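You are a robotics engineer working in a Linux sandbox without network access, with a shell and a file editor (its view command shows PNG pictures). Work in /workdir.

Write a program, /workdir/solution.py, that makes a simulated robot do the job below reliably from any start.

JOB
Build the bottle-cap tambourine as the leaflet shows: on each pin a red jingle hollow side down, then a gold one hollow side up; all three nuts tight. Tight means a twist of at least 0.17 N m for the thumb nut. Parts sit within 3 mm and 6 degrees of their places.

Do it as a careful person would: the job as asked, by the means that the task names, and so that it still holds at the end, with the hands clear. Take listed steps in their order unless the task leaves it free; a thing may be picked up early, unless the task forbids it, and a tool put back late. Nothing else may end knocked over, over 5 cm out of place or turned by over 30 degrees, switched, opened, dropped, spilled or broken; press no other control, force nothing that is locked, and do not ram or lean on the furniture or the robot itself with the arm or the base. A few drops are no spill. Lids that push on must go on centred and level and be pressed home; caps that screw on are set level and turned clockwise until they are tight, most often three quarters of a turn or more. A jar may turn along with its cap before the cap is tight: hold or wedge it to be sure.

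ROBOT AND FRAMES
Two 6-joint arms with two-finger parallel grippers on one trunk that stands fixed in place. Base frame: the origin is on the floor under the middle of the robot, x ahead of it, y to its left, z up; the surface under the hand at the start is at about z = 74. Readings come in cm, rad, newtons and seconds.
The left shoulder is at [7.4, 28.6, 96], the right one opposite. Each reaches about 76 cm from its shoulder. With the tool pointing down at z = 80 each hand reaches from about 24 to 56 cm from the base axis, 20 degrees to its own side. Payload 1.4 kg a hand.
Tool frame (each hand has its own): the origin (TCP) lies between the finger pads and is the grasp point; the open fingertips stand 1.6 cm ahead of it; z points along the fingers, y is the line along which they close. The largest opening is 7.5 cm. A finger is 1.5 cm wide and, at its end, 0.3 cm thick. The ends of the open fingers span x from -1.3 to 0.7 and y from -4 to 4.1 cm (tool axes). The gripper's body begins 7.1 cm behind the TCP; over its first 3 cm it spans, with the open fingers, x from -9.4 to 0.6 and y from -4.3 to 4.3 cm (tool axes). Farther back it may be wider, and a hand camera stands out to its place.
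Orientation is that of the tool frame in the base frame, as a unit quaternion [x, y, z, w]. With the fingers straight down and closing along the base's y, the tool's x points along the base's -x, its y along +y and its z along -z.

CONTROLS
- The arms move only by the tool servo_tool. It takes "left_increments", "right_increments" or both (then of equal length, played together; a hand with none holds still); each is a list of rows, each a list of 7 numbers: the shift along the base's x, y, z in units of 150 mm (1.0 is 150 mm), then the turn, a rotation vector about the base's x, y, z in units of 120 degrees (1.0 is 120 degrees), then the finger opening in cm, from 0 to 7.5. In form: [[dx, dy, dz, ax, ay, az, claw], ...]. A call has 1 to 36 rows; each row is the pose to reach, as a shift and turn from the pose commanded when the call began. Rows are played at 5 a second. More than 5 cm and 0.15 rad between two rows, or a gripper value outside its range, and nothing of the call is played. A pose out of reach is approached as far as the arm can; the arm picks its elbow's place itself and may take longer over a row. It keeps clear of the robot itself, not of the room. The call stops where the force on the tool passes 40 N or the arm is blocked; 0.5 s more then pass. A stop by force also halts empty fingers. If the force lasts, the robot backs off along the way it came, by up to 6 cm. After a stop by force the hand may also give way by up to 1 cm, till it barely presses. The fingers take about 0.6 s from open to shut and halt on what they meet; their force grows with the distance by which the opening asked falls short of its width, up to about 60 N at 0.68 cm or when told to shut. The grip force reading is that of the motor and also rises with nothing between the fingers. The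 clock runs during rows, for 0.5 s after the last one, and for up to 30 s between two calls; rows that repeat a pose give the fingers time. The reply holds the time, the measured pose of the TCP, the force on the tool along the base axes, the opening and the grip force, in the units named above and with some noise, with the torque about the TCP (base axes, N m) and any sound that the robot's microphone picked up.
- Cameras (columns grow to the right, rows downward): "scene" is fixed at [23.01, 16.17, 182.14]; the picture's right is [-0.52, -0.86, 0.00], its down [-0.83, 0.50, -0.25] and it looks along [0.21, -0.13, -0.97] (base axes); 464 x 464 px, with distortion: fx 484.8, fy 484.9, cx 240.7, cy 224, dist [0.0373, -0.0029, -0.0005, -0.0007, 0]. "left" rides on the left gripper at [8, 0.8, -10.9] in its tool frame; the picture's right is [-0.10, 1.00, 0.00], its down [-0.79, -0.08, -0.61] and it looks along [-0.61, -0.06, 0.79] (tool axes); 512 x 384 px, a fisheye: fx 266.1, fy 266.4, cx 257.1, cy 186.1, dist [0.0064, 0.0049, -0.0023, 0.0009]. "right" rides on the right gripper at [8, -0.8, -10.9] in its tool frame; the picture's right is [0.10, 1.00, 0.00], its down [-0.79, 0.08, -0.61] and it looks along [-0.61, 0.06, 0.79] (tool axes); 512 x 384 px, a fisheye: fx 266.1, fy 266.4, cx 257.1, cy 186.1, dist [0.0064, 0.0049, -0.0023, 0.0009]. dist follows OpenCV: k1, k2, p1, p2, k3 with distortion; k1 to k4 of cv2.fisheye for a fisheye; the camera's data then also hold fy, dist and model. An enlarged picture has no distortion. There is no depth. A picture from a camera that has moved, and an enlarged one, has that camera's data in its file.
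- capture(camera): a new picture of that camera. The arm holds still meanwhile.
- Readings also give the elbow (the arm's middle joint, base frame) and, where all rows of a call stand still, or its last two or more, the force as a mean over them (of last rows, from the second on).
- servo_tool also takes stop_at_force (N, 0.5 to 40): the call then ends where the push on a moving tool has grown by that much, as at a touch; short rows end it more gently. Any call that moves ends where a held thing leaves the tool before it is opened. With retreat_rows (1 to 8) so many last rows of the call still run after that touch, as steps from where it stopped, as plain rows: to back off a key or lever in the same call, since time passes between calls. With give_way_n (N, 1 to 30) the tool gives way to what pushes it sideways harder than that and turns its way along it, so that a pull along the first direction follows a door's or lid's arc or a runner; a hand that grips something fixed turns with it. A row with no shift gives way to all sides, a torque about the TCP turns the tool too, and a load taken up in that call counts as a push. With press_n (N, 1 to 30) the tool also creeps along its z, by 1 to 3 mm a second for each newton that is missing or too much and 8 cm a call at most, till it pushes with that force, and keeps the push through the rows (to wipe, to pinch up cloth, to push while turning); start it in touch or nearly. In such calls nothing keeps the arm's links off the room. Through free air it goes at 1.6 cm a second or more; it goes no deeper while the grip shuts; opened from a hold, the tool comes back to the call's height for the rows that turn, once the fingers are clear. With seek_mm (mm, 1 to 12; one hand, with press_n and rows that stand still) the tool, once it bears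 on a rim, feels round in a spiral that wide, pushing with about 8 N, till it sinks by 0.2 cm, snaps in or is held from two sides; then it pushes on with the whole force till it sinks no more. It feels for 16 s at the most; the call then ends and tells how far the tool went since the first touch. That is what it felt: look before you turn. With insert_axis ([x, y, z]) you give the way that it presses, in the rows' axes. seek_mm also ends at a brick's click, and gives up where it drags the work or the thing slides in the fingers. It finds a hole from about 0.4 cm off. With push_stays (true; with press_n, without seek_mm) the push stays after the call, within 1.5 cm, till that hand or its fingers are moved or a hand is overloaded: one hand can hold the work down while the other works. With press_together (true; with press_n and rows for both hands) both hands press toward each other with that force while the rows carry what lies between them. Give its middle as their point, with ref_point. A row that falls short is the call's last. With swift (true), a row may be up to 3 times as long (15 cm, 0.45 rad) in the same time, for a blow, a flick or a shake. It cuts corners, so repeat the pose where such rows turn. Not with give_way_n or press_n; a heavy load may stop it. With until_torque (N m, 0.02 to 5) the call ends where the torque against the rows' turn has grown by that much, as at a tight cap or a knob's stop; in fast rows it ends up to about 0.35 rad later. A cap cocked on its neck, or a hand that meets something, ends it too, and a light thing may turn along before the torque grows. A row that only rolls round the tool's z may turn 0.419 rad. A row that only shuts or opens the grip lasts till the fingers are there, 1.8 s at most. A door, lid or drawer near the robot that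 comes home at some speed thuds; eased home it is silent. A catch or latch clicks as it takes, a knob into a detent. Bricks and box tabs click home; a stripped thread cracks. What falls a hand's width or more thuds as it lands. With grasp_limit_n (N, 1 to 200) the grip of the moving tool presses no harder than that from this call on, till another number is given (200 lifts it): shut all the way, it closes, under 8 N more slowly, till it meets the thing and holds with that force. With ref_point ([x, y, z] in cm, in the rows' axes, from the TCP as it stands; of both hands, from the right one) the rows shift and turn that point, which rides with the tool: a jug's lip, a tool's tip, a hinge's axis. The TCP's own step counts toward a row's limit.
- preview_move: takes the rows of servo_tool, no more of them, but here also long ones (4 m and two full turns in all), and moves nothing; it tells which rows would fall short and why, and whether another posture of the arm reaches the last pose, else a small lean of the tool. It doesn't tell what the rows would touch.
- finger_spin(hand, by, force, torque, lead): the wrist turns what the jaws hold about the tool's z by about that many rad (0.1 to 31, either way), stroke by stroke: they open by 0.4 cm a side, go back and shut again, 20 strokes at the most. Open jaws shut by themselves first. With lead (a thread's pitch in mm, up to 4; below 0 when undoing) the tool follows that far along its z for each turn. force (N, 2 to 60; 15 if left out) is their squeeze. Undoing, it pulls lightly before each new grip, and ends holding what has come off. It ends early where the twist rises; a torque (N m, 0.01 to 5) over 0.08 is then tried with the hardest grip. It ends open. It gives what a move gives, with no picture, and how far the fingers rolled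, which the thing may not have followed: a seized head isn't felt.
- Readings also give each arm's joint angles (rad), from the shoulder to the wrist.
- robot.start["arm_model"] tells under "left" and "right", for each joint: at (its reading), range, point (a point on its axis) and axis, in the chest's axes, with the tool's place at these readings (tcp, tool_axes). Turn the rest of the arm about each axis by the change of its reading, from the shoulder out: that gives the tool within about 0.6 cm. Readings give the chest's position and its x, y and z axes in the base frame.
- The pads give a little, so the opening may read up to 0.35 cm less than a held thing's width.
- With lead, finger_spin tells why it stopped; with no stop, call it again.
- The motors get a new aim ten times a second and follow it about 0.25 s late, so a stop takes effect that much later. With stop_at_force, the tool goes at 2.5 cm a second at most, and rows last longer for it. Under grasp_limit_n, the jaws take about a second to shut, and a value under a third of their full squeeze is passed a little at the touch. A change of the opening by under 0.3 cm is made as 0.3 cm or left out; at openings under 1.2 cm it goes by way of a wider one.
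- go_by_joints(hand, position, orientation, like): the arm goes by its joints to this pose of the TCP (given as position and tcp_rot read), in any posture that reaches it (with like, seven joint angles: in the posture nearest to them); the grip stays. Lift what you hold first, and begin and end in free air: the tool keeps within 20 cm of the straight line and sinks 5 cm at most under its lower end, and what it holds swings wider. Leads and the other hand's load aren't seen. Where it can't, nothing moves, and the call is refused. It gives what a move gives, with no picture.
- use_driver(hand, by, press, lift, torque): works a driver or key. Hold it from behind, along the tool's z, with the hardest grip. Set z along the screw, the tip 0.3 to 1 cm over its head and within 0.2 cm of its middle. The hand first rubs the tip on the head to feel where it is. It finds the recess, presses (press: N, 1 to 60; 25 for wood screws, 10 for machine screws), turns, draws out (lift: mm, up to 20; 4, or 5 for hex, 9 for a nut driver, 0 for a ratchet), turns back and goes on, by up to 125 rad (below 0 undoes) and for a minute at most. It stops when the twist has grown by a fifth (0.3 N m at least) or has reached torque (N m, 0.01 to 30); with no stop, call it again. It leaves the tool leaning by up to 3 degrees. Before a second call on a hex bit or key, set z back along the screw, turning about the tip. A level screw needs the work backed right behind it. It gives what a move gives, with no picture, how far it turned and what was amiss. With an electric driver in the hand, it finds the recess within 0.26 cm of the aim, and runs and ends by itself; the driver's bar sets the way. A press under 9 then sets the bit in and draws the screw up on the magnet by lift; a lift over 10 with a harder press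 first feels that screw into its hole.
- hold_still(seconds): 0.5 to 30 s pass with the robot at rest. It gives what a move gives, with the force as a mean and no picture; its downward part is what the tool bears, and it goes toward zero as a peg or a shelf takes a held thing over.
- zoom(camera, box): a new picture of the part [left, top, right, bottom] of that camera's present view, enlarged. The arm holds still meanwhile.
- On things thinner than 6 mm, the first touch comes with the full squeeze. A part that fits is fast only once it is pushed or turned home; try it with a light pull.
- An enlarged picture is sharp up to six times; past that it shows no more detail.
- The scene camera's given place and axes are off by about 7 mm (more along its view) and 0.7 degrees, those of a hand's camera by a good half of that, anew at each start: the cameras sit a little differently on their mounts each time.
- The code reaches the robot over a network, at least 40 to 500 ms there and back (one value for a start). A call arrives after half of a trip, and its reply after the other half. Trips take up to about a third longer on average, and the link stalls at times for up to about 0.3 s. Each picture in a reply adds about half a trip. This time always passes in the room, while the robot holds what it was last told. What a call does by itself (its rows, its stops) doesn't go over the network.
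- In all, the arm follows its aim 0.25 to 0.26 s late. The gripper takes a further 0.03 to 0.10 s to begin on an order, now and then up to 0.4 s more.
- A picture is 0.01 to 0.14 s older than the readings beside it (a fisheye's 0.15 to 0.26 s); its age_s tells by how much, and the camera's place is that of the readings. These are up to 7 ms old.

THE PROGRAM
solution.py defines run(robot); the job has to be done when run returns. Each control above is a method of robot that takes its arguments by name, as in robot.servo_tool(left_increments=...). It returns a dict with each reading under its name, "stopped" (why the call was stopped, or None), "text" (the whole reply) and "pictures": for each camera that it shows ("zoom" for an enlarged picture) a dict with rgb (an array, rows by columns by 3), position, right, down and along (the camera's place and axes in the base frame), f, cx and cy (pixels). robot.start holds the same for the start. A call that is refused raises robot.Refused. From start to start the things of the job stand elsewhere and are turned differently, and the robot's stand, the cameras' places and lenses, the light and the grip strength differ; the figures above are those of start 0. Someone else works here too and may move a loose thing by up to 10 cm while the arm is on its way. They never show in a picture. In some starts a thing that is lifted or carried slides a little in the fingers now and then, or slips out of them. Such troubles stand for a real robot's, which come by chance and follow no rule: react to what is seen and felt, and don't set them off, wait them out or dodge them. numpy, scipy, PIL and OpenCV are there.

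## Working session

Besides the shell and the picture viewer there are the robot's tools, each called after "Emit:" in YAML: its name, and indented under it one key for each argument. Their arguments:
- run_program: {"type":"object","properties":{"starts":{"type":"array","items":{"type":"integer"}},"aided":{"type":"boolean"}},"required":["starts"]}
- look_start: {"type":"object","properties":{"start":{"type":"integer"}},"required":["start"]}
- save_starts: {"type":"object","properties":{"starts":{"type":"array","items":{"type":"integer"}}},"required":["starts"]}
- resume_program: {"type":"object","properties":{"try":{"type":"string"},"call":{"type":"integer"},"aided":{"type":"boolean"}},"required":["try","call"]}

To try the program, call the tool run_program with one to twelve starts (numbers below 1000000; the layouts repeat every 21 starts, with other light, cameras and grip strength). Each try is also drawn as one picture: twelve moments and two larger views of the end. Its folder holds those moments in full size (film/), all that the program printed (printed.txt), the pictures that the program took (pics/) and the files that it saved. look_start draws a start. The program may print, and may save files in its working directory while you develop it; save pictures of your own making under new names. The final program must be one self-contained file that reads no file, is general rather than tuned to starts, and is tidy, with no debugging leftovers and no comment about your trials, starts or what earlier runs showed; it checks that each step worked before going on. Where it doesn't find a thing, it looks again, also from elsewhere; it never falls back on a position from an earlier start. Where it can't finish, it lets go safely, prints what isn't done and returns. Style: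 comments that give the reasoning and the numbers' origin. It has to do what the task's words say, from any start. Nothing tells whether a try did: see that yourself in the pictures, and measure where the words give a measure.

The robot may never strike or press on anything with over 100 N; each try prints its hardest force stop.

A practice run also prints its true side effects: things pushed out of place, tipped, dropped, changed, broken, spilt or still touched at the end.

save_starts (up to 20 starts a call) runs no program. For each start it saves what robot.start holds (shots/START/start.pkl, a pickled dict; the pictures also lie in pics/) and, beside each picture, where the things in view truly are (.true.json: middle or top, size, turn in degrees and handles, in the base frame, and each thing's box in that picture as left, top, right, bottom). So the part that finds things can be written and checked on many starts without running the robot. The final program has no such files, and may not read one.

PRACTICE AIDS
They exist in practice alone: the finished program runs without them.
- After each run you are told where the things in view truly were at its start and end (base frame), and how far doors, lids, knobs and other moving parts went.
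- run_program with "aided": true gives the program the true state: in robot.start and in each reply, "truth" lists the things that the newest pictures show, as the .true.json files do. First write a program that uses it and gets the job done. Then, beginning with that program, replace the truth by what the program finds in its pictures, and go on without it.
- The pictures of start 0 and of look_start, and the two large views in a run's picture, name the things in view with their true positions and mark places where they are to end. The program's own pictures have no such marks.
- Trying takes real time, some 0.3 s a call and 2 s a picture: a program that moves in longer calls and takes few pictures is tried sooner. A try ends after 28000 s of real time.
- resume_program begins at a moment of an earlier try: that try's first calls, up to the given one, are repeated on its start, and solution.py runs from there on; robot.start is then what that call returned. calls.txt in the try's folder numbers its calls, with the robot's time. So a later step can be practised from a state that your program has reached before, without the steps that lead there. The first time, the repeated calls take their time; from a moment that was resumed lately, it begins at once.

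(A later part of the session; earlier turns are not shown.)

```bash
cd /workdir && cat src/40_bench.py src/38_room.py; sed -n 276,282p src/50_job.py
```

```text
# ---------------------------------------------------------------- what lies where

TEAL_TOP = STAND_TOP + HOOP_THICK
CAP = BEAD.high + HOOP_THICK        # the fitted teal hoop's top over the pinned hoop's
SEAT = {RED: 0.0, GOLD: RED.high, BEAD: 0.0, NUT: CAP}      # where a fitted part's underside is, over the hoop
POSTS = {RED: PINS, GOLD: PINS, BEAD: BOLTS, NUT: BOLTS}


def merged(sightings):
    """One place for each thing among sightings (place, weight), the weightiest first."""
    groups = []
    for place, weight in sightings:
        near = [g for g in groups if g[0][2] == place[2] and apart(np.mean(g, axis=0), place) < 2.5]
        near[0].append([*place, weight]) if near else groups.append([[*place, weight]])
    return [np.median(g, axis=0)[:3] for g in sorted(groups, key=lambda g: -np.sum(g, axis=0)[3])]


def lying_bead(place, yaw):
    return pose(turn([0, 0, yaw]) @ turn([0, np.pi / 2, 0]), place + BEAD.radius * UP - BEAD.high / 2 * heading(yaw))


def cells_near(places, radius):
    return np.any([np.hypot(GRID_X - p[0], GRID_Y - p[1]) < radius for p in places] or [GRID_X < 0], axis=0)


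class Bench:
    """What is known of the things on the table, and the looking that keeps it true."""

    def __init__(self, robot):
        self.arms = self.left, self.right = Arm(robot, "left"), Arm(robot, "right")
        self.hoop = self.teal = None        # poses of the two hoops' tops
        self.capped = False                 # whether the teal hoop is on
        self.loose = {kind: [] for kind in POSTS}       # where the parts that still wait stand
        self.fitted = {kind: [] for kind in POSTS}      # the posts that have theirs
        self.pending = None                 # (kind, post) of a part that may or may not be on
        self.ruled_out = []                 # (kind, place) where a close look found no such part
        self.pegs, self.stand = [], None
        self.searches = 0

    def other(self, arm):
        return self.left if arm is self.right else self.right

    # -- the whole table

    def outlook(self, arm, radius, inward, lean):
        bearing = -arm.side * inward
        return pose(hand_axes(bearing, lean), np.r_[(arm.base + radius * heading(bearing))[:2], 95])

    def park(self, arm):
        """Out of the other arm's way and view."""
        T = self.outlook(arm, 27, -0.45, 0.15)
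        if np.abs(gap(T, arm.pose)).max() > 1.5:
            arm.move(*arm.way_to(T, 86), pace=4.5)

    def sweep(self, arm):
        """Wide pictures of the arm's half of the table."""
        self.park(self.other(arm))
        views = []
        aside = (0, -0.12, 0.12)[self.searches % 3]     # each new search looks from elsewhere
        for radius, inward, lean in ((29, -0.3, 0.15), (38, -0.2, 0.42), (38, 0.25, 0.42), (27, 0.6, 0.0)):
            T = self.outlook(arm, radius, inward + aside, lean)
            arm.arrive(*([T] if views else arm.way_to(T, 86)), pace=4.5)
            views.append(arm.capture())
        return views

    def circle_hoop(self, arm, place):
        """Zooms of the hoop from above, from both sides and from low down."""
        views = []
        for choices in ([(0, lean, 31) for lean in (0.05, 0.15, 0.25, 0.35, 0.45, 0.55)],
                        [(roll, lean, 28) for roll in (0.9, 0.7, 0.5, 0.3) for lean in (0.35, 0.5, 0.62)],
                        [(0, 0.65, 27), (0, 0.7, 34)],
                        [(roll, lean, 28) for roll in (-0.9, -0.7, -0.5, -0.3) for lean in (0.35, 0.5, 0.62)]):
            for roll, lean, distance in choices:
                R = hand_axes(arm.bearing(place) - arm.side * roll, lean)
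                sight = R @ [-np.sin(0.33), 0, np.cos(0.33)]      # the middle of what the fingers leave in view
                T = pose(R, place - distance * sight - R @ arm.mount[:3, 3])
                if arm.bend(T) > 0.65:
                    arm.arrive(T, pace=4.5)
                    views.append(arm.zoom([256, 130], 130))
                    break
        return views

    def sight_rings(self, views, colour, z):
        """Fits of a hoop of this colour, in those pictures that show one."""
        spots = [(view, *spot_ring(view, colour, z)) for view in views]
        fits = [fit_at(view, lambda eye: ring_edges(eye, colour), flat_pose(place), [3, 3, 2, 0.08, 0.08, 1e-3], 1.5)
                for view, place, match in spots if match > 0.35]
        return [fit for fit in fits if fit.share > 0.55]

    def survey(self):
        """Find everything, and calibrate the arms on the two hoops."""
        views, rings = [], {HOOP_TOP: [], TEAL_TOP: []}
        for arm in self.arms:
            wide = self.sweep(arm)
            arm.grey = table_grey(wide)
            rings[HOOP_TOP] += self.sight_rings(wide, "wood", HOOP_TOP)
            rings[TEAL_TOP] += self.sight_rings(wide, "teal", TEAL_TOP)
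            if not rings[HOOP_TOP]:
                raise Trouble("the pinned hoop is not in sight")
            zooms = self.circle_hoop(arm, max(rings[HOOP_TOP], key=lambda fit: fit.share).pose[:3, 3])
            arm.fingertips = find_fingertips(zooms)
            rings[HOOP_TOP] += self.sight_rings(zooms, "wood", HOOP_TOP)
            views += wide
        misfits = calibrate(self.arms, rings)
        log("misfits", misfits.round(1))
        self.place_hoop([fit for fit in rings[HOOP_TOP] if fit.view.fisheye is None])
        self.take_stock(views)

    def place_hoop(self, fits):
        if not fits:
            raise Trouble("the pinned hoop is not in sight")
        self.hoop = flat_pose([*np.median([fit.pose[:2, 3] for fit in fits], axis=0), HOOP_TOP], spot_yaw(fits, self.capped))
        log("hoop", self.hoop[:3, 3], "%.0f" % np.degrees(wrapped(yaw_of(self.hoop) + np.pi / 4)))

    def look_around(self):
        """Find everything anew, after something was not where or as it should be."""
        self.searches += 1
        if self.hoop is None:
            return self.survey()
        views = [view for arm in self.arms for view in self.sweep(arm)]
        colour, z = ("teal", HOOP_TOP + CAP) if self.capped else ("wood", HOOP_TOP)
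        places = [fit.pose[:3, 3] for fit in self.sight_rings(views, colour, z)] or [self.hoop[:3, 3]]
        zooms = self.circle_hoop(self.right, np.median(places, axis=0))
        self.place_hoop(self.sight_rings(zooms, colour, z))
        if self.pending:
            kind, k = self.pending
            seat = apply(self.hoop, post_at(k) + SEAT[kind] * UP)
            if sum(apart(p, seat) < 1 for view in zooms for p, _ in spot_parts(view, kind, seat[2])) >= 2:
                self.fitted[kind].append(k)
                log("   is on after all", kind.name, k)
            self.pending = None
        self.take_stock(views)

    def take_stock(self, views):
        """The loose parts, the teal hoop and the bare table, from wide pictures."""
        # From afar, a gold jingle that has strayed onto the table looks like a nut.
        doubts = self.ruled_out + [(GOLD, p) for p in self.loose[NUT]]
        on_pegs = {kind: merged(seen for view in views for seen in self.seen_on_pegs(view, kind)) for kind in (RED, GOLD)}
        self.pegs = self.pegs or on_pegs[RED][:len(PINS)] + on_pegs[GOLD][:len(PINS)]
        for kind in POSTS:
            places = on_pegs.get(kind, []) + merged(seen for view in views for seen in self.seen_on_table(view, kind))
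            places.sort(key=lambda p: sum(k is kind and np.linalg.norm(p - d) < 1.5 for k, d in doubts))
            log("   ", kind.name, np.round(places, 0).reshape(-1, 3)[:9].tolist())
            if kind is NUT:
                places = [p for p in places if all(np.linalg.norm(p - gold) > 1.5 for gold in self.loose[GOLD])]
            self.loose[kind] = places[:len(POSTS[kind]) - len(self.fitted[kind])]
        if not self.capped:
            fits = self.sight_rings(views, "teal", TEAL_TOP)
            if not fits:
                raise Trouble("the teal hoop is not in sight")
            x, y, z = np.median([fit.pose[:3, 3] for fit in fits], axis=0)
            self.teal = flat_pose([x, y, TEAL_TOP if self.stand is None or z > HOOP_TOP + 0.75 else HOOP_TOP])
            self.stand = self.teal[:3, 3] if self.teal[2, 3] > HOOP_TOP else self.stand
            log("teal", self.teal[:3, 3], z)
        self.map_table(views)

    def in_range(self, place):
        return min(apart(place, arm.base) for arm in self.arms) < 80

    def seen_on_pegs(self, view, kind):
        """Jingles that wait on the tray have wood around them."""
        return [(place, 1) for place, plain in spot_parts(view, kind, kind.rest)
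                if plain < 0.75 and self.in_range(place) and apart(place, self.hoop[:3, 3]) > HOOP_OUTER + 1.5]

    def seen_on_table(self, view, kind):
        """Parts on the table, weighted by how much bare table is around them. What is on a peg or post isn't one."""
        alike = (GOLD, NUT) if kind.colour == "gold" else (kind,)
        taken = [apply(self.hoop, post_at(k) + SEAT[other] * UP) for other in alike for k in self.fitted[other]]
        taken += [peg - 0.7 * (kind is BEAD) * UP for peg in self.pegs]      # the pegs' feet look like beads
        for place, plain in spot_parts(view, kind, TABLE):
            uv = view.project(place + kind.high / 2 * UP)
            if self.in_range(place) and all(apart(view.on_level(uv, other[2] + 0.3), other) > 2.2 for other in taken):
                yield place, np.interp(plain, [0.5, 0.75], [0.05, 1])

    def on_table(self):
        return [(kind, p) for kind in POSTS for p in self.loose[kind] if p[2] == TABLE]

    def map_table(self, views):
        """How far each spot is from anything that stays (edge, tray, stand, leaflet), and those things as discs."""
        bare = sum(np.nan_to_num(from_above(view, "table", TABLE)) > 0.5 for view in views) >= 2
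        top = ndimage.binary_fill_holes(bare)
        movable = cells_near([self.hoop[:3, 3]], HOOP_OUTER + 1.2 + 2 * self.capped) | cells_near([p for _, p in self.on_table()], 2.8)
        bare |= movable & ndimage.binary_closing(top, iterations=5)
        taken = ndimage.binary_opening(~bare, np.ones((3, 3)))      # specks under 1.5 cm are dirt or grain
        self.room = ndimage.distance_transform_edt(np.pad(~taken, 1))[1:-1, 1:-1] * GRID
        low = cells_near(self.pegs, 7) | cells_near([self.stand], 15)
        x, y, things, low = (a[::3, ::3] for a in (GRID_X, GRID_Y, taken & (top | low), low))
        self.low_things = [[a, b, 0.9, STAND_TOP - 0.2] for a, b in zip(x[things & low], y[things & low])]
        self.tall_things = [[a, b, 2.0, TABLE + 30] for a, b in zip(x[things & ~low], y[things & ~low])]

    def room_at(self, places):
        cells = (np.asarray(places)[..., :2] - [GRID_X[0, 0], GRID_Y[0, 0]]) / GRID
        return ndimage.map_coordinates(self.room, np.moveaxis(np.atleast_2d(cells), -1, 0), order=1)

    def post_discs(self, hoop):
        discs = []
        for k in range(8):
            x, y, _ = apply(hoop, post_at(k))
            discs += [[x, y, 0.3, HOOP_TOP + post_high(k)]]
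            discs += [[x, y, kind.radius, HOOP_TOP + SEAT[kind] + kind.high] for kind in POSTS if k in self.fitted[kind]]
        return discs

    def obstacles(self, but=None, hoop=True):
        """All that a hand has to keep clear of, except the part at the place but."""
        discs = self.low_things + [[*p[:2], kind.radius, p[2] + kind.high] for kind in POSTS for p in self.loose[kind] if p is not but]
        discs += [[*p[:2], 0.5, p[2] + 0.3] for p in self.pegs]
        if not self.capped and but is not self.teal:
            discs += ring_discs(self.teal[:3, 3], self.teal[2, 3])
        if hoop:
            discs += ring_discs(self.hoop[:3, 3], HOOP_TOP + CAP * self.capped) + self.post_discs(self.hoop)
        return discs

    # -- from close by

    def rods(self):
        """The stretches of the posts that still show: (post, radius, from, to), heights over the hoop."""
        if self.capped:
            return [(k, BOLT_RADIUS, CAP + 0.1, BOLT_HIGH - 0.15) for k in BOLTS if k not in self.fitted[NUT]]
        return ([(k, BOLT_RADIUS, 2.4 if k in self.fitted[BEAD] else 0.2, BOLT_HIGH - 0.15) for k in BOLTS] +
                [(k, PIN_RADIUS, 0.2 + 0.65 * sum(k in self.fitted[j] for j in (RED, GOLD)), PIN_HIGH - 0.15) for k in PINS])

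    def body_edges(self, eye):
        if self.capped:
            return [(points + CAP * UP, *rest) for points, *rest in teal_edges(eye - CAP * UP, holes=False)]
        return ring_edges(eye, "wood")

    def hoop_edges(self, eye):
        return self.body_edges(eye) + [flank for k, *rod in self.rods() for flank in rod_edges(eye, [post_at(k)], *rod, "any")]

    def refit_hoop(self, view, reach=0.7, span=0.12, least=0.3):
        """The hoop's pose as this picture shows it, free of the arm's errors."""
        ring = fit_at(view, self.body_edges, self.hoop, [1, 1, 0.3, 0.005, 0.005, 1e-3], reach)
        if ring.share < least:
            raise Trouble("the hoop is not where it was")
        if self.capped:     # only a wide picture shows enough of the holes
            angle, margin = wrapped(spot_holes(view, ring.local @ flat_pose(CAP * UP)), np.pi / 4), view.fisheye is not None
        else:
            angle, margin = scan_turn(view, ring.local, self.rods(), span)
        fit = Fit(view, self.hoop_edges, ring.local @ flat_pose([0, 0, 0], angle * (margin > 0.5)), [0.1, 0.1, 0.1, 0.002, 0.002, 0.005], 0.1)
        log("   hoop", gap(fit.pose, self.hoop)[:3], np.degrees(gap(fit.pose, self.hoop)[3:]), "share %.2f margin %.1f" % (ring.share, margin))
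        self.hoop = flat_pose([*fit.pose[:2, 3], HOOP_TOP], yaw_of(fit.pose))
        return fit.pose

    def turn_to_match(self, k, place):
        """Correct the hoop's turn by where its post k was seen."""
        x, y, _ = place - self.hoop[:3, 3]
        self.hoop = flat_pose(self.hoop[:3, 3], np.arctan2(y, x) - k * np.pi / 4)

    def tip_of(self, arm, k):
        """The tip of post k as the arm's camera sees it now."""
        view = arm.zoom_on(apply(self.hoop, post_at(k) + 2 * UP), 125)
        tip = apply(self.refit_hoop(view), post_at(k) + UP * post_high(k))
        if self.capped:     # the teal hoop has play on the bolts
            fit = fit_at(view, bolt_end_edges, flat_pose(tip), [0.3, 0.3, 0.01, 1e-3, 1e-3, 1e-3], 0.4)
            log("   bolt", fit.pose[:3, 3] - tip, "share %.2f" % fit.share)
            if fit.share < 0.3:
                raise Trouble("the bolt's end is not in sight")
            tip = fit.pose[:3, 3]
            self.turn_to_match(k, tip)
        return tip

    def look_closely(self, arm, kind, place, within):
        """A zoom of place, and the nearest patch in it that may be the part."""
        view = arm.zoom_on(place + kind.high * UP, 70)
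        places = [p for p, _ in spot_parts(view, kind, place[2]) if apart(p, place) < within]
        return view, min(places, key=lambda p: apart(p, place), default=place)

    def find_part(self, arm, kind, place, within=2.6):
        """Where the part that was near place stands now. A thing of another size would seem too high or low."""
        view, guess = self.look_closely(arm, kind, place, within)
        fit = fit_at(view, kind.edges, flat_pose(guess), [1, 1, 0.15, 0.01, 0.01, 1e-3], 0.5, kind.rough)
        seen = fit.pose[:3, 3]
        log("   found", kind.name, int(guess is not place), seen - place, "share %.2f" % fit.share)
        if fit.share < 0.45 or apart(seen, place) > within + 0.5 or abs(seen[2] - place[2]) > 1.8:
            self.ruled_out.append((kind, place))
            raise Trouble("no %s stands at %s" % (kind.name, np.round(place[:2])))
        return seen

    def find_lying_bead(self, arm, place):
        """The middle of a bead that has fallen over, and the way that its bore points."""
        view, guess = self.look_closely(arm, BEAD, place, 2.6)
        fit = max((fit_at(view, BEAD.edges, lying_bead(guess, yaw), [0.15, 1, 1, 0.3, 0.01, 1e-3], 0.5, BEAD.rough)
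                   for yaw in np.arange(12) * np.pi / 6), key=lambda fit: fit.share)
        log("   lying", apply(fit.pose, BEAD.high / 2 * UP) - BEAD.radius * UP - place, fit.pose[:3, 2], "share %.2f" % fit.share)
        if fit.share < 0.5:
            raise Trouble("no bead is at %s" % np.round(place[:2]))
        return apply(fit.pose, BEAD.high / 2 * UP) - BEAD.radius * UP, np.arctan2(fit.pose[1, 2], fit.pose[0, 2])

    def held_part(self, arm, kind, guess):
        """The part's pose in the tool's frame. Its range follows from its size alone, so the guess gets a say in that."""
        view = arm.zoom_on(apply(arm.pose @ guess, kind.high / 2 * UP), 46)
        expected = inverse(arm.mount) @ guess
        fit = Fit(view, kind.pinched_edges, expected, [0.5, 0.5, 0.3, 0.03, 0.03, 1e-3], 0.5, kind.rough)
        sight = fit.local[:3, 3] / np.linalg.norm(fit.local[:3, 3])
        farther = np.clip(gap(expected, fit.local)[:3] @ sight / 2, -0.08, 0.08)
        log("   held", gap(arm.mount @ fit.local, guess)[:3], np.degrees(gap(arm.mount @ fit.local, guess)[3:]), "share %.2f" % fit.share)
        if fit.share < 0.45:
            raise Trouble("the %s is not in the fingers as it should be" % kind.name)
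        return arm.mount @ shifted(fit.local, farther * sight)

    def find_teal(self, view, guess, reach):
        """The teal hoop's pose in the camera's frame, turned so that post 0 is one of its holes."""
        ring = Fit(view, lambda eye: teal_edges(eye, False), guess, [1, 1, 0.5, 0.03, 0.03, 1e-3], reach)
        if ring.share < 0.35:
            raise Trouble("the teal hoop is not where it should be")
        angle = wrapped(spot_holes(view, ring.local), np.pi / 4)
        fit = Fit(view, teal_edges, ring.local @ flat_pose([0, 0, 0], angle), [0.1, 0.1, 0.1, 0.01, 0.01, 0.02], 0.15)
        log("   teal", gap(fit.local, guess)[:3], np.degrees(angle), "share %.2f %.2f" % (ring.share, fit.share))
        return fit.local


# ---------------------------------------------------------------- room for the hand

@cache
def hand_points(opening):
    """Points on the hand's outside (tool frame). The fingers are plates that flare away from the camera."""
    points = [[x, y, -7.1] for x in np.linspace(-9.4, 0.6, 8) for y in np.linspace(-4.3, 4.3, 7)]
    points += [[x, y, z] for x, z in ((8, -10.7), (9.6, -12.4)) for y in (-2, 0, 2)]
    for z in np.linspace(FINGERTIP, -5, 10):
        far, thick = (np.interp(z, [-5, -4, -2.5, 0, FINGERTIP], v) for v in ([-9.4, -7, -4.8, -2.7, -1.3], [2.2, 1.8, 1.3, 0.7, 0.3]))
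        for x in np.arange(0.7, far - 0.1, -0.5):
            points += [[x, side * (opening / 2 + y), z] for side in (1, -1) for y in (0, thick / 2, thick)]
    return np.array(points)


def near_trunk(T):
    """Whether a hand at T comes so far back that the arm may meet the robot itself."""
    return apply(T, hand_points(0))[:, 0].min() < 22


def ring_discs(centre, top):
    """Obstacles are upright discs: x, y, radius, height of the top."""
    return [[*(centre + POST_RING * heading(a))[:2], 1.7, top] for a in np.arange(0, 2 * np.pi, 0.15)]


def clearance(points, discs):
    """The least distance of any point from any disc, sideways or upward."""
    discs = np.reshape(discs, (-1, 4))
    sideways = np.linalg.norm(points[:, None, :2] - discs[:, :2], axis=2) - discs[:, 2]
    return np.maximum(sideways, points[:, 2:] - discs[:, 3]).min(initial=np.inf)

    def bring_hoop_near(self):
        here = self.hoop[:3, 3]
        if self.settled is not None and apart(here, self.settled) < 3:
            return
        goal, in_way = self.work_place()
        log("work place", goal, len(in_way))
```

```bash
cd /workdir && cat src/10_base.py src/30_arm.py
```

```text
from contextlib import suppress
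from functools import cache, cached_property
from itertools import product

import cv2
import numpy as np
from scipy import ndimage
from scipy.optimize import least_squares, nnls
from scipy.spatial.transform import Rotation

TABLE = 74.0
UP = np.array([0.0, 0.0, 1.0])

# The kit's measures (cm). Eight posts stand 45 degrees apart; counted from a bolt they are:
BOLTS, PINS = (0, 3, 6), (1, 2, 4, 5, 7)
HOOP_OUTER, HOOP_INNER, HOOP_THICK, POST_RING = 10.0, 6.6, 0.9, 8.3
BOLT_HIGH, BOLT_RADIUS, PIN_HIGH, PIN_RADIUS = 4.4, 0.28, 2.7, 0.17
HOOP_TOP, STAND_TOP = TABLE + HOOP_THICK, TABLE + 1.5
FINGERTIP = 1.6         # from the TCP to the ends of the fingers


class Trouble(Exception):
    """A step that could not be done."""


class Stopped(Trouble):
    """A move that ended early."""


# ---------------------------------------------------------------- geometry

def turn(vector):
    return cv2.Rodrigues(np.asarray(vector, float))[0]


def turn_of(R):
    return Rotation.from_matrix(R).as_rotvec()


def pose(R, p):
    T = np.eye(4)
    T[:3, :3], T[:3, 3] = R, p
    return T


def flat_pose(p, yaw=0.0):
    return pose(turn([0, 0, yaw]), p)


def shifted(T, by):
    return pose(T[:3, :3], T[:3, 3] + by)


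def raised(T, by):
    return shifted(T, by * UP)


def at_height(T, z):
    return raised(T, z - T[2, 3])


def inverse(T):
    return pose(T[:3, :3].T, -T[:3, :3].T @ T[:3, 3])


def apply(T, points):
    return np.asarray(points, float) @ T[:3, :3].T + T[:3, 3]


def squared_up(R):
    u, _, vt = np.linalg.svd(R)
    return u @ vt


def gap(A, B):
    """Shift and turn that lead from pose B to pose A."""
    return np.r_[A[:3, 3] - B[:3, 3], turn_of(A[:3, :3] @ B[:3, :3].T)]


def between(A, B, share):
    d = gap(B, A) * share
    return pose(turn(d[3:]) @ A[:3, :3], A[:3, 3] + d[:3])


def yaw_of(T):
    return np.arctan2(T[1, 0], T[0, 0])


def heading(angle):
    return np.array([np.cos(angle), np.sin(angle), 0.0])


def wrapped(angle, period=2 * np.pi):
    return (angle + period / 2) % period - period / 2


def apart(a, b):
    """Distance on the table."""
    return np.hypot(a[0] - b[0], a[1] - b[1])


def hand_axes(yaw, lean=0.0):
    """Fingers down, closing level; the hand camera looks toward yaw and the fingertips lean that way."""
    return turn([0, 0, yaw]) @ turn([0, -lean, 0]) @ np.diag([-1.0, 1.0, -1.0])


def camera_pose(picture):
    axes = np.array([picture["right"], picture["down"], picture["along"]], float).T
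    return pose(squared_up(axes), picture["position"])


# ---------------------------------------------------------------- arms

JOINTS = [0, 1, 3, 4, 5, 6]     # the third entry of the readings is no joint
# Every exact move ends with the joints turning this way, so friction and backlash always sit on the
# same side. Joints 2 to 4 turn as they do when the hand sinks; 1 and 5 push the fingertips to
# opposite sides, as do 3 and 4, so a small correction in any direction needs no reversal.
FORWARD = np.array([1.0, 1.0, 1.0, -1.0, 1.0, 1.0])
RUN_UP = np.array([0.016, 0.022, 0.020, 0.016, 0.016, 0.016])   # rad; twice the backlash and more
FRICTION = np.array([0.007, 0.022, 0.013, 0.013, 0.012, 0.012])  # rad that a joint trails; refined on the way


class Arm:
    """One arm. All poses taken and given are true ones: the readings with the calibration applied."""

    def __init__(self, robot, name):
        start = robot.start
        model = start["arm_model"][name]
        chest = np.array(start["chest axes"]).T
        origin = np.array(start["chest position"])
        self.robot, self.name = robot, name
        self.side = 1 if name == "left" else -1
        self.q0 = np.array(model["at"])[JOINTS]
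        self.limits = np.array(model["range"])[JOINTS].T
        self.points = np.array(model["point"])[JOINTS] @ chest.T + origin
        self.axes = np.array(model["axis"])[JOINTS] @ chest.T
        self.axes /= np.linalg.norm(self.axes, axis=1)[:, None]
        self.tool0 = pose(squared_up(chest @ np.array(model["tool_axes"]).T), chest @ model["tcp"] + origin)
        self.base = self.points[0]
        self.roll_sense = np.sign(self.axes[5, 2])
        self.given_mount = inverse(self.tool0) @ camera_pose(start["pictures"][name])
        self.mount = self.given_mount.copy()
        self.errors = np.zeros(10)
        self.forward = FORWARD * [1, 1, 1, 1, -self.side, 1]
        self.trail = np.array([FRICTION, FRICTION])     # when turning down, when turning up
        self.sense = np.zeros(6)
        self.q = self.q0.copy()
        self.command = self.tool0.copy()
        self.lost = False
        self.opening = 7.5
        self.take(start)
        self.lens = View(self, start["pictures"][name])

    # -- kinematics

    def chain(self, q):
        """Tool pose and Jacobian at joint angles q."""
        R, p = np.eye(3), np.zeros(3)
        points, axes = np.zeros((6, 3)), np.zeros((6, 3))
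        for i in range(6):
            points[i], axes[i] = R @ self.points[i] + p, R @ self.axes[i]
            R = R @ turn(self.axes[i] * (q[i] - self.q0[i]))
            p = points[i] - R @ self.points[i]
        T = pose(R, p) @ self.tool0
        return T, np.vstack([np.cross(axes, T[:3, 3] - points).T, axes.T])

    def solve(self, T, q):
        """Joint angles for a tool pose, and by how much they miss it (cm; 1 rad counts as 20)."""
        weights = np.array([1, 1, 1, 20, 20, 20.0])
        for _ in range(50):
            at, J = self.chain(q)
            miss = gap(T, at) * weights
            if np.abs(miss).max() < 3e-4:
                break
            J = J * weights[:, None]
            step = np.linalg.solve(J.T @ J + 0.02 * np.eye(6), J.T @ miss)
            q = np.clip(q + step * min(1, 0.3 / np.abs(step).max()), *self.limits)
        return q, np.abs(miss).max()

    def misreading(self, q):
        """True minus read joint angles: an offset each, and sag in step with the weight's lever."""
        levers = [np.sin(q[1]), np.sin(q[1] + q[2]), np.sin(q[1] + q[2] + q[3]), np.cos(q[4])]
        return self.errors[:6] + np.r_[0, self.errors[6:] * levers, 0]

    def pose_at(self, q):
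        return self.chain(q + self.misreading(q))[0]

    def joints_for(self, T):
        """Read joint angles that put the tool truly at T; None where the arm has no room to work there."""
        bearing = self.bearing(T[:3, 3])
        roll = wrapped(np.arctan2(-T[0, 1], T[1, 1]) - bearing)
        true, miss = self.solve(T, np.array([-self.side * bearing, 0.6, 1.4, 1.0, 1.57, self.roll_sense * roll]))
        q = true - self.misreading(true - self.misreading(true))
        # The margins leave room for run-up and friction lead; the elbow must not lock straight.
        roomy = np.all(q > self.limits[0] + [0.05, 0.05, 0.25, 0.05, 0.05, 0.05]) and np.all(q < self.limits[1] - 0.05)
        return q if miss < 0.02 and roomy else None

    def bend(self, *poses):
        """The least bend of the elbow (rad) at these poses; 0 if the arm does not get to one of them."""
        least = np.pi
        for T in poses:
            q = self.joints_for(T)
            if q is None:
                return 0.0
            least = min(least, q[2])
        return least

    def bearing(self, point):
        return np.arctan2(point[1] - self.base[1], point[0] - self.base[0])

    @property
    def pose(self):
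        return self.pose_at(self.q)

    # -- motion

    def take(self, reply):
        """Keep the readings. Joints (0.1 degree steps) and pose (0.1 mm, 1 mrad) are merged by their precision."""
        self.reply = reply
        n = self.name
        self.width = reply[n + "_width"]
        self.read = pose(Rotation.from_quat(reply[n + "_tcp_rot"]).as_matrix(), reply[n + "_position"])
        q = np.radians(np.round(np.degrees(reply[n + "_joint angles"]), 1))[JOINTS]
        at, J = self.chain(q)
        weights = 1 / np.array([0.01, 0.01, 0.01, 0.001, 0.001, 0.001])
        J = J * weights[:, None]
        self.q = q + np.linalg.solve(J.T @ J + np.eye(6) / 0.0005 ** 2, J.T @ (gap(self.read, at) * weights))

    def rows(self, poses):
        scale = [15.0] * 3 + [np.radians(120)] * 3
        return {self.name + "_increments": [[*map(float, gap(T, self.command) / scale), float(self.opening)] for T in poses]}

    def send(self, aims, **options):
        """Play commanded poses, cut into rows and calls that servo_tool accepts. Any stop is trouble."""
        poses, last = [], self.command
        for T in aims:
            d = gap(T, last) / (3 if options.get("swift") else 1)
            parts = int(max(np.linalg.norm(d[:3]) / 4.8, np.linalg.norm(d[3:]) / 0.145)) + 1
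            poses += [between(last, T, (k + 1) / parts) for k in range(parts)]
            last = T
        for first in range(0, len(poses), 36):
            batch = poses[first:first + 36]
            reply = self.robot.servo_tool(**self.rows(batch), **options)
            self.take(reply)
            self.command = batch[-1]
            if reply["stopped"] or "out of reach" in reply["text"]:
                log("   ARM", reply["stopped"], [line for line in reply["text"].split("\n") if "out of reach" in line])
                self.lost, self.sense = True, np.zeros(6)
                if reply["stopped"]:
                    self.command = self.read
                raise Stopped(reply["stopped"] or "the %s arm fell short" % self.name)

    def regain_track(self):
        """After a stop the commanded pose is unknown. go_by_joints takes an absolute one; it needs free air."""
        if self.lost:
            T = self.read
            self.take(self.robot.go_by_joints(hand=self.name, position=T[:3, 3].tolist(),
                                              orientation=Rotation.from_matrix(T[:3, :3]).as_quat().tolist(),
                                              like=list(self.reply[self.name + "_joint angles"])))
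            self.command, self.sense, self.lost = T, np.zeros(6), False

    def rise(self, z, pace=2.0):
        """Straight up to height z at least; where the command is unknown, by steps from wherever it is."""
        if not self.lost and self.pose[2, 3] < z - 0.5:
            self.move(at_height(self.pose, z), pace=pace, free=False)
        for _ in range(3):
            if self.lost and self.pose[2, 3] < z - 1:
                with suppress(Stopped):
                    self.send([raised(self.command, z - self.pose[2, 3])])
        self.regain_track()

    def has_room(self, *poses):
        """Whether the robot would go through these poses without meeting itself."""
        joints = [self.joints_for(T) for T in poses]
        if any(q is None for q in joints):
            return False
        text = self.robot.preview_move(**self.rows([self.chain(q)[0] for q in joints]))["text"]
        return "short" not in text

    @staticmethod
    def load(q):
        """The shoulder's friction grows with the weight's lever."""
        return np.array([1, 0.6 + 0.6 * np.sin(q[1]), 1, 1, 1, 1])

    def lead(self, q):
        """How far each command has to be ahead of its joint; a resting joint's lies midway, so it can't creep."""
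        down, up = self.trail * self.load(q)
        return (up - down) / 2 + self.sense * (up + down) / 2

    def follow(self, path, rest=0, free=True, **options):
        """Run through joint angles, each joint's command leading by what its friction makes it trail.

        After rest rows the leads are taken back, so that nothing creeps on while a picture is taken.
        """
        aims, last, run, self.sense = [], self.q, np.zeros(6), np.zeros(6)
        for q in path:
            moving = np.abs(q - last) > 0.003
            sense = np.where(moving, np.sign(q - last), self.sense)
            run = np.where(sense == self.sense, run, 0) + np.abs(q - last) * moving
            self.sense, last = sense, np.where(moving, q, last)
            aims.append(self.chain(q + self.lead(q))[0])
        sense = self.sense
        if rest:
            self.sense = np.zeros(6)
            aims += aims[-1:] * rest + [self.chain(path[-1] + self.lead(path[-1]))[0]]
        self.send(aims, **options)
        if free and rest and not self.lost:
            short = np.clip((path[-1] - self.q) * sense, -0.012, 0.012) * (run > 0.012)
            self.trail[(sense > 0).astype(int), range(6)] += 0.25 * short

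    def relax(self):
        """Bring the command back to where the arm is, so that it doesn't spring when the fingers open."""
        self.follow([self.q], free=False)

    def path_through(self, poses, pace, q=None):
        """Joint angles along straight lines, at pace cm a row, eased at both ends."""
        q = self.q if q is None else q
        corners = [self.pose_at(q), *poses]
        lengths = [max(np.linalg.norm(d[:3]), 30 * np.linalg.norm(d[3:]), 1e-3)
                   for d in (gap(b, a) for a, b in zip(corners, corners[1:]))]
        marks = np.r_[0, np.cumsum(lengths)]
        rows = int(np.ceil(marks[-1] / pace * 1.2)) + 1
        s = np.arange(1, rows + 1) / rows
        path = []
        for at in marks[-1] * (0.4 * s + 0.6 * s * s * (3 - 2 * s)):
            leg = min(np.searchsorted(marks, at) - 1, len(lengths) - 1)
            T = between(corners[leg], corners[leg + 1], (at - marks[leg]) / lengths[leg])
            true = self.solve(T, q + self.misreading(q))[0]
            q = true - self.misreading(true - self.misreading(q))
            q = np.clip(q, self.limits[0] + [0.03, 0.03, 0.2, 0.03, 0.03, 0.03], self.limits[1] - 0.03)
            path.append(q)
        return path

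    def move(self, *poses, pace=3.5, rest=0, free=True):
        self.follow(self.path_through(poses, pace), rest, free)

    def run_in(self, goal, joints=1):
        """The end of an exact move: the chosen joints come to their goal turning forward."""
        return [goal - joints * self.forward * RUN_UP * (1 - share) for share in (0, 0, 0.35, 0.65, 0.85, 1)]

    def arrive(self, *poses, pace=3.5):
        """Move through poses and come to rest at the last one."""
        goal = self.joints_for(poses[-1])
        if goal is None:
            raise Trouble("the %s arm cannot reach %s" % (self.name, np.round(poses[-1][:3, 3], 1)))
        end = self.run_in(goal)
        self.follow(self.path_through([*poses[:-1], self.pose_at(end[0])], pace) + end[1:], rest=2)

    def come_down(self, T, height):
        """Stop that high over T and sink straight onto it; the slanting run-in of arrive would brush a part."""
        self.arrive(raised(T, height), pace=1.5)
        for _ in range(2):
            self.move(T, pace=0.6, rest=2, free=False)
            miss = gap(self.pose, T)[:3]
            log("   grip off", miss)
            if np.linalg.norm(miss) < 0.2:
                break
        if np.linalg.norm(miss) > 0.8:
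            raise Trouble("the %s fingers meet something on their way down" % self.name)

    def way_to(self, T, z):
        """Poses that lead to T over height z. The joints' halfway pose makes the wrist roll the way it can."""
        above = at_height(T, max(z, T[2, 3]))
        goal = self.joints_for(above)
        if goal is None:
            raise Trouble("the %s arm cannot reach %s" % (self.name, np.round(T[:3, 3], 1)))
        start, middle = self.pose, self.pose_at((self.q + goal) / 2)
        if apart(start[:3, 3], T[:3, 3]) < 3 and abs(self.q[5] - goal[5]) < 0.3:
            return [at_height(T, max(start[2, 3], T[2, 3])), T]
        return [at_height(P, max(z, P[2, 3])) for P in (start, middle)] + [above, T]

    # The last centimetre onto a post is made by the shoulder alone. With several joints turning, each
    # sticks and slips in its own time and the hand wobbles by 1 to 3 mm; one joint's arc is always the same.

    def sunk(self, q, point, z):
        """Joint angles after the shoulder has brought a point of the tool's frame to height z."""
        for _ in range(2):
            step = np.eye(6)[1] * 0.01
            here, there = (apply(self.pose_at(a), point)[2] for a in (q, q + step))
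            q = q + step * (z - here) / (there - here)
        return q

    def landing(self, q, points, targets):
        """By how much (level, cm) the shoulder's arc would bring each point beside its target."""
        return np.array([(apply(self.pose_at(self.sunk(q, p, t[2])), p) - t)[:2] for p, t in zip(points, targets)])

    def aim(self, points, targets, within):
        """Trim the wrist till the points would land on their targets; the finest joints that can do it are used.

        The wrist's pitch comes to rest about 0.7 mm off its goal, at random, so strokes are repeated till one hits.
        """
        for trial in range(12):
            miss = self.landing(self.q, points, targets)
            if np.linalg.norm(miss, axis=1).max() < within * (1 + trial / 12):
                return True
            effects = np.array([(self.landing(self.q + 0.01 * e, points, targets) - miss).ravel() * 100 for e in np.eye(6)[3:]]).T
            for joints in ([2], [1], [0], [1, 2], [0, 2], [0, 1], [0, 1, 2]):
                step = np.zeros(3)
                step[joints] = np.linalg.lstsq(effects[:, joints], -miss.ravel(), rcond=None)[0]
                left = np.linalg.norm(miss + (effects @ step).reshape(-1, 2), axis=1).max()
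                if left < 0.7 * within and np.abs(step).max() < 0.07:
                    break
            step = np.r_[0, 0, 0, step]
            if np.abs(step).max() > 0.07:
                return False
            self.follow(self.run_in(self.q + step, step != 0), rest=2)
        return False

    def sink(self, point, z, then):
        """The shoulder lowers a point to height z, and the whole arm goes on to the pose then."""
        low = self.sunk(self.q, point, z)
        arc = list(np.linspace(self.q, low, int(abs(low[1] - self.q[1]) / 0.008) + 3)[1:])
        self.follow(arc + [low] + self.path_through([then], 0.4, low), rest=1, free=False)

    def fingers(self, opening, **options):
        self.opening = opening
        self.send([self.command], **options)

    def grip(self, force, width):
        """Shut the fingers on a thing that wide; the pads give by up to 0.35 cm."""
        self.fingers(0, grasp_limit_n=force)
        log("   width", self.width, self.reply[self.name + "_grip_force"])
        if not width - 0.45 < self.width < width + 0.12:
            raise Trouble("the %s fingers shut at %.1f cm instead of %.1f" % (self.name, self.width, width))

    # -- sight

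    def capture(self):
        return View(self, self.robot.capture(camera=self.name)["pictures"][self.name])

    def zoom(self, middle, half):
        """Enlarge the square around a pixel, kept inside the picture."""
        u, v = np.clip(middle, half, np.array(self.lens.rgb.shape[1::-1]) - half)
        box = [int(round(x)) for x in (u - half, v - half, u + half, v + half)]
        return View(self, self.robot.zoom(camera=self.name, box=box)["pictures"]["zoom"])

    def zoom_on(self, point, half):
        return self.zoom(self.lens.pixels(apply(inverse(self.pose @ self.mount), point)), half)
```

```bash
cd /workdir && cat lg.sh; grep -h "TROUBLE\|BLOCKED\|ARM" runs/027_start*/log.txt | grep -v "no bead stands" ; for s in 59 60; do echo "=== $s"; grep -n "TEST\|TROUBLE\|stand up\|lying\|ferry\|found bead\|   bead\|width" runs/027_start$s/log.txt | cut -c1-170 | head -50; done
```

```text
#!/bin/bash
# lg.sh start from to [extra filter]
D=$(ls -d /workdir/runs/*_start$1 | tail -1); echo "== $D"
awk -v a=$2 -v b=$3 '{n=substr($1,2)+0} n>=a&&n<=b' $D/log.txt | grep -vE "checkpoint|\] (red jingle|gold jingle|teal|nut|bead) \[|${4:-xxxx}" | cut -c1-${W:-130} | tr -s ' '
[186] TROUBLE red no red jingle stands at [ 40. -22.]
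[101] TROUBLE stray no hand can move the red jingle at [ 57. -13.]
[127] TROUBLE stray no hand can move the red jingle at [ 56. -13.]
[113] TROUBLE bead no bead is at [32. 30.]
[203] TROUBLE red a red jingle is missing
[109] TROUBLE bead no bead is at [58. 43.]
[140] TROUBLE bead no bead is at [29. -5.]
[118]    ARM stopped in row 11 (right hand): the arm was blocked; the commanded pose is now the measured one []
[118] TROUBLE stray stopped in row 11 (right hand): the arm was blocked; the commanded pose is now the measured one
[121]    ARM stopped in row 5 (right hand): the arm was blocked (forearm on something outside); the commanded pose is now the measured one []
[215] TROUBLE gold a gold jingle is missing
[243] TROUBLE gold no gold jingle stands at [ 62. -42.]
[272] TROUBLE gold no gold jingle stands at [ 51. -44.]
=== 59
5:[34]     bead [[30.0, 22.0, 74.0], [32.0, 31.0, 74.0], [26.0, 27.0, 74.0]]
9:[34] TEST far
14:[41] ferry to [35.  -7.5 74. ]
19:[47]    width 2.42 17.8
21:[53] TEST lay
23:[57]    found bead 1 [-0.35 -0.23  0.17] share 0.92
25:[60]    width 1.82 19.1
27:[66] TEST bead
28:[66] ferry to [32.5 30.  74. ]
30:[68]    found bead 1 [-0.21 -0.15  0.38] share 0.31
31:[69]    lying [ 0.01 -0.14  0.04] [-1.  0.  0.] share 0.96
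32:[70] stand up left -0.35 roll -0.0 0.8 [32.5 30.  74. ]
33:[72]    lying [-0.05 -0.12  0.04] [-1.   -0.    0.01] share 0.94
35:[75]    width 1.82 17.7
36:[81] TROUBLE bead no bead stands at [32. 30.]
41:[107]     bead [[30.0, 22.0, 74.0], [26.0, 27.0, 74.0], [32.0, 30.0, 74.0]]
44:[110] ferry to [32.5 30.  74. ]
46:[112]    found bead 0 [-0. -0.  0.] share 0.00
47:[113]    lying [-0. -0.  0.] [ 1. -0.  0.] share 0.00
48:[113] TROUBLE bead no bead is at [32. 30.]
53:[139]     bead [[30.0, 23.0, 74.0], [34.0, 39.0, 74.0], [26.0, 28.0, 74.0]]
56:[141] ferry to [32.5 30.  74. ]
58:[143]    found bead 1 [-0.24 -0.64  0.17] share 0.86
61:[147]    width 1.82 17.8
63:[153] TEST stray
64:[154] ferry to [ 35.  -22.5  74. ]
68:[159]    width 3.04 18.1
69:[165] ferry to [ 35. -30.  74.]
74:[171]    width 3.02 17.9
78:[203]     bead [[34.0, 39.0, 74.0], [30.0, 23.0, 74.0], [32.0, 30.0, 74.0]]
82:[203] TEST red
83:[203] TROUBLE red a red jingle is missing
88:[229]     bead [[34.0, 39.0, 74.0], [30.0, 22.0, 74.0], [32.0, 30.0, 74.0]]
95:[235]    width 3.54 25.9
101:[247]    width 2.96 17.4
111:[258] TEST gold
116:[265]    width 2.99 18.0
126:[276] TEST teal
130:[285]    width 3.46 59.6
=== 60
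5:[34]     bead [[58.0, 43.0, 74.0], [47.0, 28.0, 74.0], [38.0, -13.0, 74.0], [35.0, 58.0, 74.0]]
9:[34] TEST far
14:[41] ferry to [40.  -7.5 74. ]
18:[46]    width 2.24 18.5
20:[52] TEST lay
22:[55]    found bead 1 [-0.16 -0.03 -0.  ] share 0.76
24:[58]    width 1.82 18.6
26:[64] TEST bead
27:[64] ferry to [47.5 27.5 74. ]
29:[66]    found bead 1 [-0.32  0.26  0.09] share 0.22
30:[67]    lying [-0.1  -0.02 -0.08] [-0.96 -0.28  0.  ] share 0.98
31:[67] stand up left 0.8 roll 0.3 -0.35 [47.5 27.5 74. ]
32:[69]    lying [-0.1   0.01 -0.11] [-0.96 -0.28 -0.  ] share 0.90
35:[73]    width 1.78 18.9
36:[79] TROUBLE bead no bead stands at [48. 28.]
41:[105]     bead [[58.0, 43.0, 74.0], [38.0, -13.0, 74.0], [15.0, 21.0, 74.0], [28.0, 5.0, 74.0], [48.0, 28.0, 74.0]]
44:[106] ferry to [50.  42.5 74. ]
46:[108]    found bead 0 [ 0.  0. -0.] share 0.00
47:[109]    lying [0. 0. 0.] [1. 0. 0.] share 0.00
48:[109] TROUBLE bead no bead is at [58. 43.]
53:[135]     bead [[38.0, -13.0, 74.0], [54.0, 49.0, 74.0], [29.0, -5.0, 74.0], [34.0, 59.0, 74.0], [48.0, 28.0, 74.0]]
56:[137] ferry to [40.   7.5 74. ]
58:[139]    found bead 0 [ 0.27  0.29 -0.  ] share 0.00
59:[140]    lying [0.21 0.18 0.  ] [-0.54  0.84  0.  ] share 0.03
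60:[140] TROUBLE bead no bead is at [29. -5.]
62:[141] TEST stray
63:[142] ferry to [ 40. -25.  74.]
67:[147]    width 3.04 18.6
68:[153] ferry to [ 40.  -32.5  74. ]
72:[158]    width 3.04 19.2
76:[190]     bead [[54.0, 49.0, 74.0], [38.0, -13.0, 74.0], [35.0, 57.0, 74.0], [48.0, 28.0, 74.0]]
80:[190] TEST red
82:[191] ferry to [40.  12.5 74. ]
86:[196]    width 2.24 18.6
91:[208]    width 3.54 27.6
97:[220]    width 3.0 20.0
107:[234] TEST gold
112:[240]    width 3.04 19.0
122:[252] TEST teal
126:[260]    width 3.46 49.5
```

```bash
cd /workdir && ./lg.sh 61 90 150; sed -n 105,125p runs/027_start61/calls.txt | cut -c1-260; ls runs/027_start61/ runs/027_start61/pics | head -60
```

```text
== /workdir/runs/027_start61
[90] found bead 1 [-0.04 -0.16 -0.02] share 0.87
[92] grip off [0.05 0.05 0.01]
[93] width 1.89 18.1
[99] TEST stray
[100] ferry to [ 40. -42.5 74. ]
[100] red jingle from [ 48.01 -33.94 76.2 ] right lean 0.0 roll 0.0 t 198.9
[102] found red jingle 1 [ 0.1 -0.01 0.01] share 0.95
[104] grip off [ 0.1 -0.02 0.08]
[105] width 3.01 17.8
[111] ferry to [ 45. -50. 74.]
[111] gold jingle from [ 53.67 -33.78 76.7 ] right lean 0.1 roll 0.0 t 245.7
[113] found gold jingle 1 [ 0.07 -0.01 -0.04] share 0.73
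[115] grip off [-0.02 0.01 -0.1 ]
[116] width 3.01 17.9
[118] ARM stopped in row 11 (right hand): the arm was blocked; the commanded pose is now the measured one []
[118] TROUBLE stray stopped in row 11 (right hand): the arm was blocked; the commanded pose is now the measured one
[121] ARM stopped in row 5 (right hand): the arm was blocked (forearm on something outside); the commanded pose is now the meas
105 236.1 s servo_tool
106 237.6 s servo_tool
107 240.1 s servo_tool
108 241.9 s servo_tool
109 242.8 s servo_tool
110 243.9 s servo_tool
111 245.7 s servo_tool
112 251.8 s servo_tool
113 252.0 s zoom
114 254.8 s servo_tool
115 257.1 s servo_tool
116 259.1 s servo_tool
117 260.6 s servo_tool
118 263.7 s servo_tool
119 264.8 s servo_tool
120 265.7 s go_by_joints
121 267.4 s servo_tool
122 268.5 s servo_tool
123 269.4 s servo_tool
124 270.3 s servo_tool
125 271.1 s go_by_joints
runs/027_start61/:
calls.txt
ck_118.pkl
ck_199.pkl
ck_231.pkl
ck_247.pkl
ck_264.pkl
ck_34.pkl
ck_46.pkl
ck_61.pkl
ck_99.pkl
ck_start.pkl
film
film.png
log.txt
pics
printed.txt
solution.py
tape.pkl

runs/027_start61/pics:
000_left.json
000_left.png
000_right.json
000_right.png
000_scene.json
000_scene.png
004_left.json
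004_left.png
006_left.json
006_left.png
009_left.json
009_left.png
011_left.json
011_left.png
014_zoom.json
014_zoom.png
016_zoom.json
016_zoom.png
019_zoom.json
019_zoom.png
021_zoom.json
021_zoom.png
025_right.json
025_right.png
028_right.json
028_right.png
030_right.json
030_right.png
033_right.json
033_right.png
035_zoom.json
035_zoom.png
038_zoom.json
038_zoom.png
040_zoom.json
040_zoom.png
043_zoom.json
043_zoom.png
047_zoom.json
```

View /workdir/runs/027_start61/pics/000_scene.png

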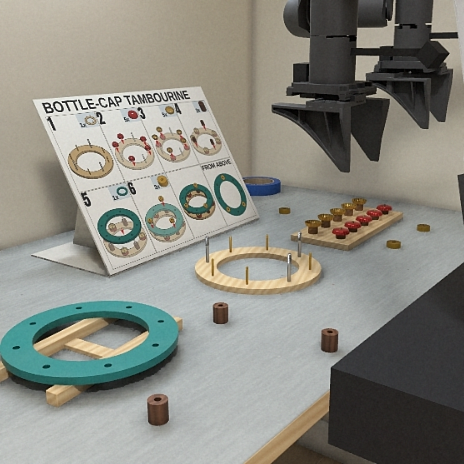

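```bash
cd /workdir && cat harness.py | head -90; grep -n "" runs/027_start61/log.txt | sed -n 60,80p | cut -c1-200
```

```text
"""Development only: taping, checkpoints and resuming."""
import sys; sys.path.insert(0,'/workdir')
import pickle, io, traceback, numpy as np, core
from tape import Tape, End
np.set_printoptions(precision=2,suppress=True,linewidth=200)
KINDS=lambda:{k.name:k for k in vars(core).values() if isinstance(k,core.Kind)}
class P(pickle.Pickler):
    def persistent_id(s,o):
        if isinstance(o,Tape): return 'robot'
        if isinstance(o,core.Kind): return o.name
class U(pickle.Unpickler):
    def persistent_load(s,i): return s.robot if i=='robot' else KINDS()[i]
def _getstate(v):
    d=dict(v.__dict__); d['layers']={}; return d
core.View.__getstate__=_getstate
def load(path,robot):
    u=U(open(path,'rb')); u.robot=robot; return u.load()
def go(robot,resume=None,body=None,quiet=True,cap=0):
    """resume: (run dir, call)."""
    tape=Tape(robot); tape.cap=cap; base=resume[1] if resume else 0
    lf=open('log.txt','w')
    def log(*w):
        print('[%d]'%(base+tape.i),*w,file=lf,flush=True)
        if not quiet: print(*w)
    def checkpoint(job):
        with open('ck_%d.pkl'%(base+tape.i),'wb') as f: P(f).dump(job)
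        log('checkpoint')
    core.log=log; core.checkpoint=checkpoint
    job=load('/workdir/runs/%s/ck_%d.pkl'%resume,tape) if resume else core.Job(tape)
    with open('ck_start.pkl','wb') as f: P(f).dump(job)
    try: (body or core.Job.build)(job)
    except End: log('CAP'); print('cap')
    except Exception:
        log(traceback.format_exc()); print(traceback.format_exc().strip().split('\n')[-1][:200])
    return job
def offline(d,body=None,upto=None,quiet=True,keep=lambda f:True):
    """Replay a run's tape through the present code; returns the job and all fits made."""
    tape=Tape(None,d+'/tape.pkl',upto or 0); fits=[]
    init=core.Fit.__init__
    def spy(s,view,shape,*a,**k):
        init(s,view,shape,*a,**k); s.shape=shape; s.call=tape.i; s.args=(a,k); s.model=[e for e in shape(core.inverse(s.local)[:3,3])]
        for o in fits[-3:]:
            if o.view is not view: o.view.layers={}
        if keep(s): fits.append(s)
    core.Fit.__init__=spy; core.log=(lambda *w:None) if quiet else (lambda *w:print('[%d]'%tape.i,*w))
    job=load(d+'/ck_start.pkl',tape)
    try: (body or core.Job.build)(job)
    except End: pass
    except Exception: traceback.print_exc()
    core.Fit.__init__=init
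    return job,fits
60:[151]     nut [[68.0, -31.0, 74.0], [39.0, -23.0, 74.0], [39.0, -36.0, 74.0], [47.0, -48.0, 74.0]]
61:[151] teal [51.19 36.66 76.4 ] 76.33396844430405
62:[151] ferry to [ 40.  -12.5  74. ]
63:[151] red jingle from [ 47.39 -18.3   76.2 ] right lean 0.0 roll 0.0 t 321.7
64:[153]    found red jingle 1 [ 0.04  0.05 -0.04] share 0.93
65:[155]    grip off [-0.01  0.06  0.04]
66:[156]    width 2.99 18.1
67:[162] ferry to [ 35.  -17.5  74. ]
68:[162] gold jingle from [ 52.95 -18.21  76.7 ] right lean 0.2 roll 0.0 t 345.8
69:[164]    found gold jingle 1 [ 0.09  0.14 -0.04] share 0.86
70:[166]    grip off [0.08 0.04 0.02]
71:[167]    width 3.01 17.7
72:[199] hoop [51.38  2.29 74.9 ] -66
73:[199]     red jingle [[48.0, -39.0, 76.0], [47.0, -24.0, 76.0], [48.0, -29.0, 76.0], [39.0, -12.0, 74.0], [40.0, -43.0, 74.0]]
74:[199]     gold jingle [[54.0, -39.0, 77.0], [53.0, -23.0, 77.0], [53.0, -29.0, 77.0], [35.0, -18.0, 74.0], [47.0, -48.0, 74.0], [39.0, -22.0, 74.0], [39.0, -36.0, 74.0], [68.0, -32.0, 74.0]]
75:[199]     bead [[35.0, 43.0, 74.0], [29.0, 20.0, 74.0], [39.0, -41.0, 74.0], [45.0, 20.0, 74.0]]
76:[199]     nut [[39.0, -22.0, 74.0], [35.0, -18.0, 74.0], [39.0, -36.0, 74.0], [47.0, -48.0, 74.0], [68.0, -31.0, 74.0]]
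77:[199] teal [51.17 36.69 76.4 ] 76.34041601652808
78:[199] checkpoint
79:[199] TEST red
80:[199] work place [41.   1.  74.9] 0
```

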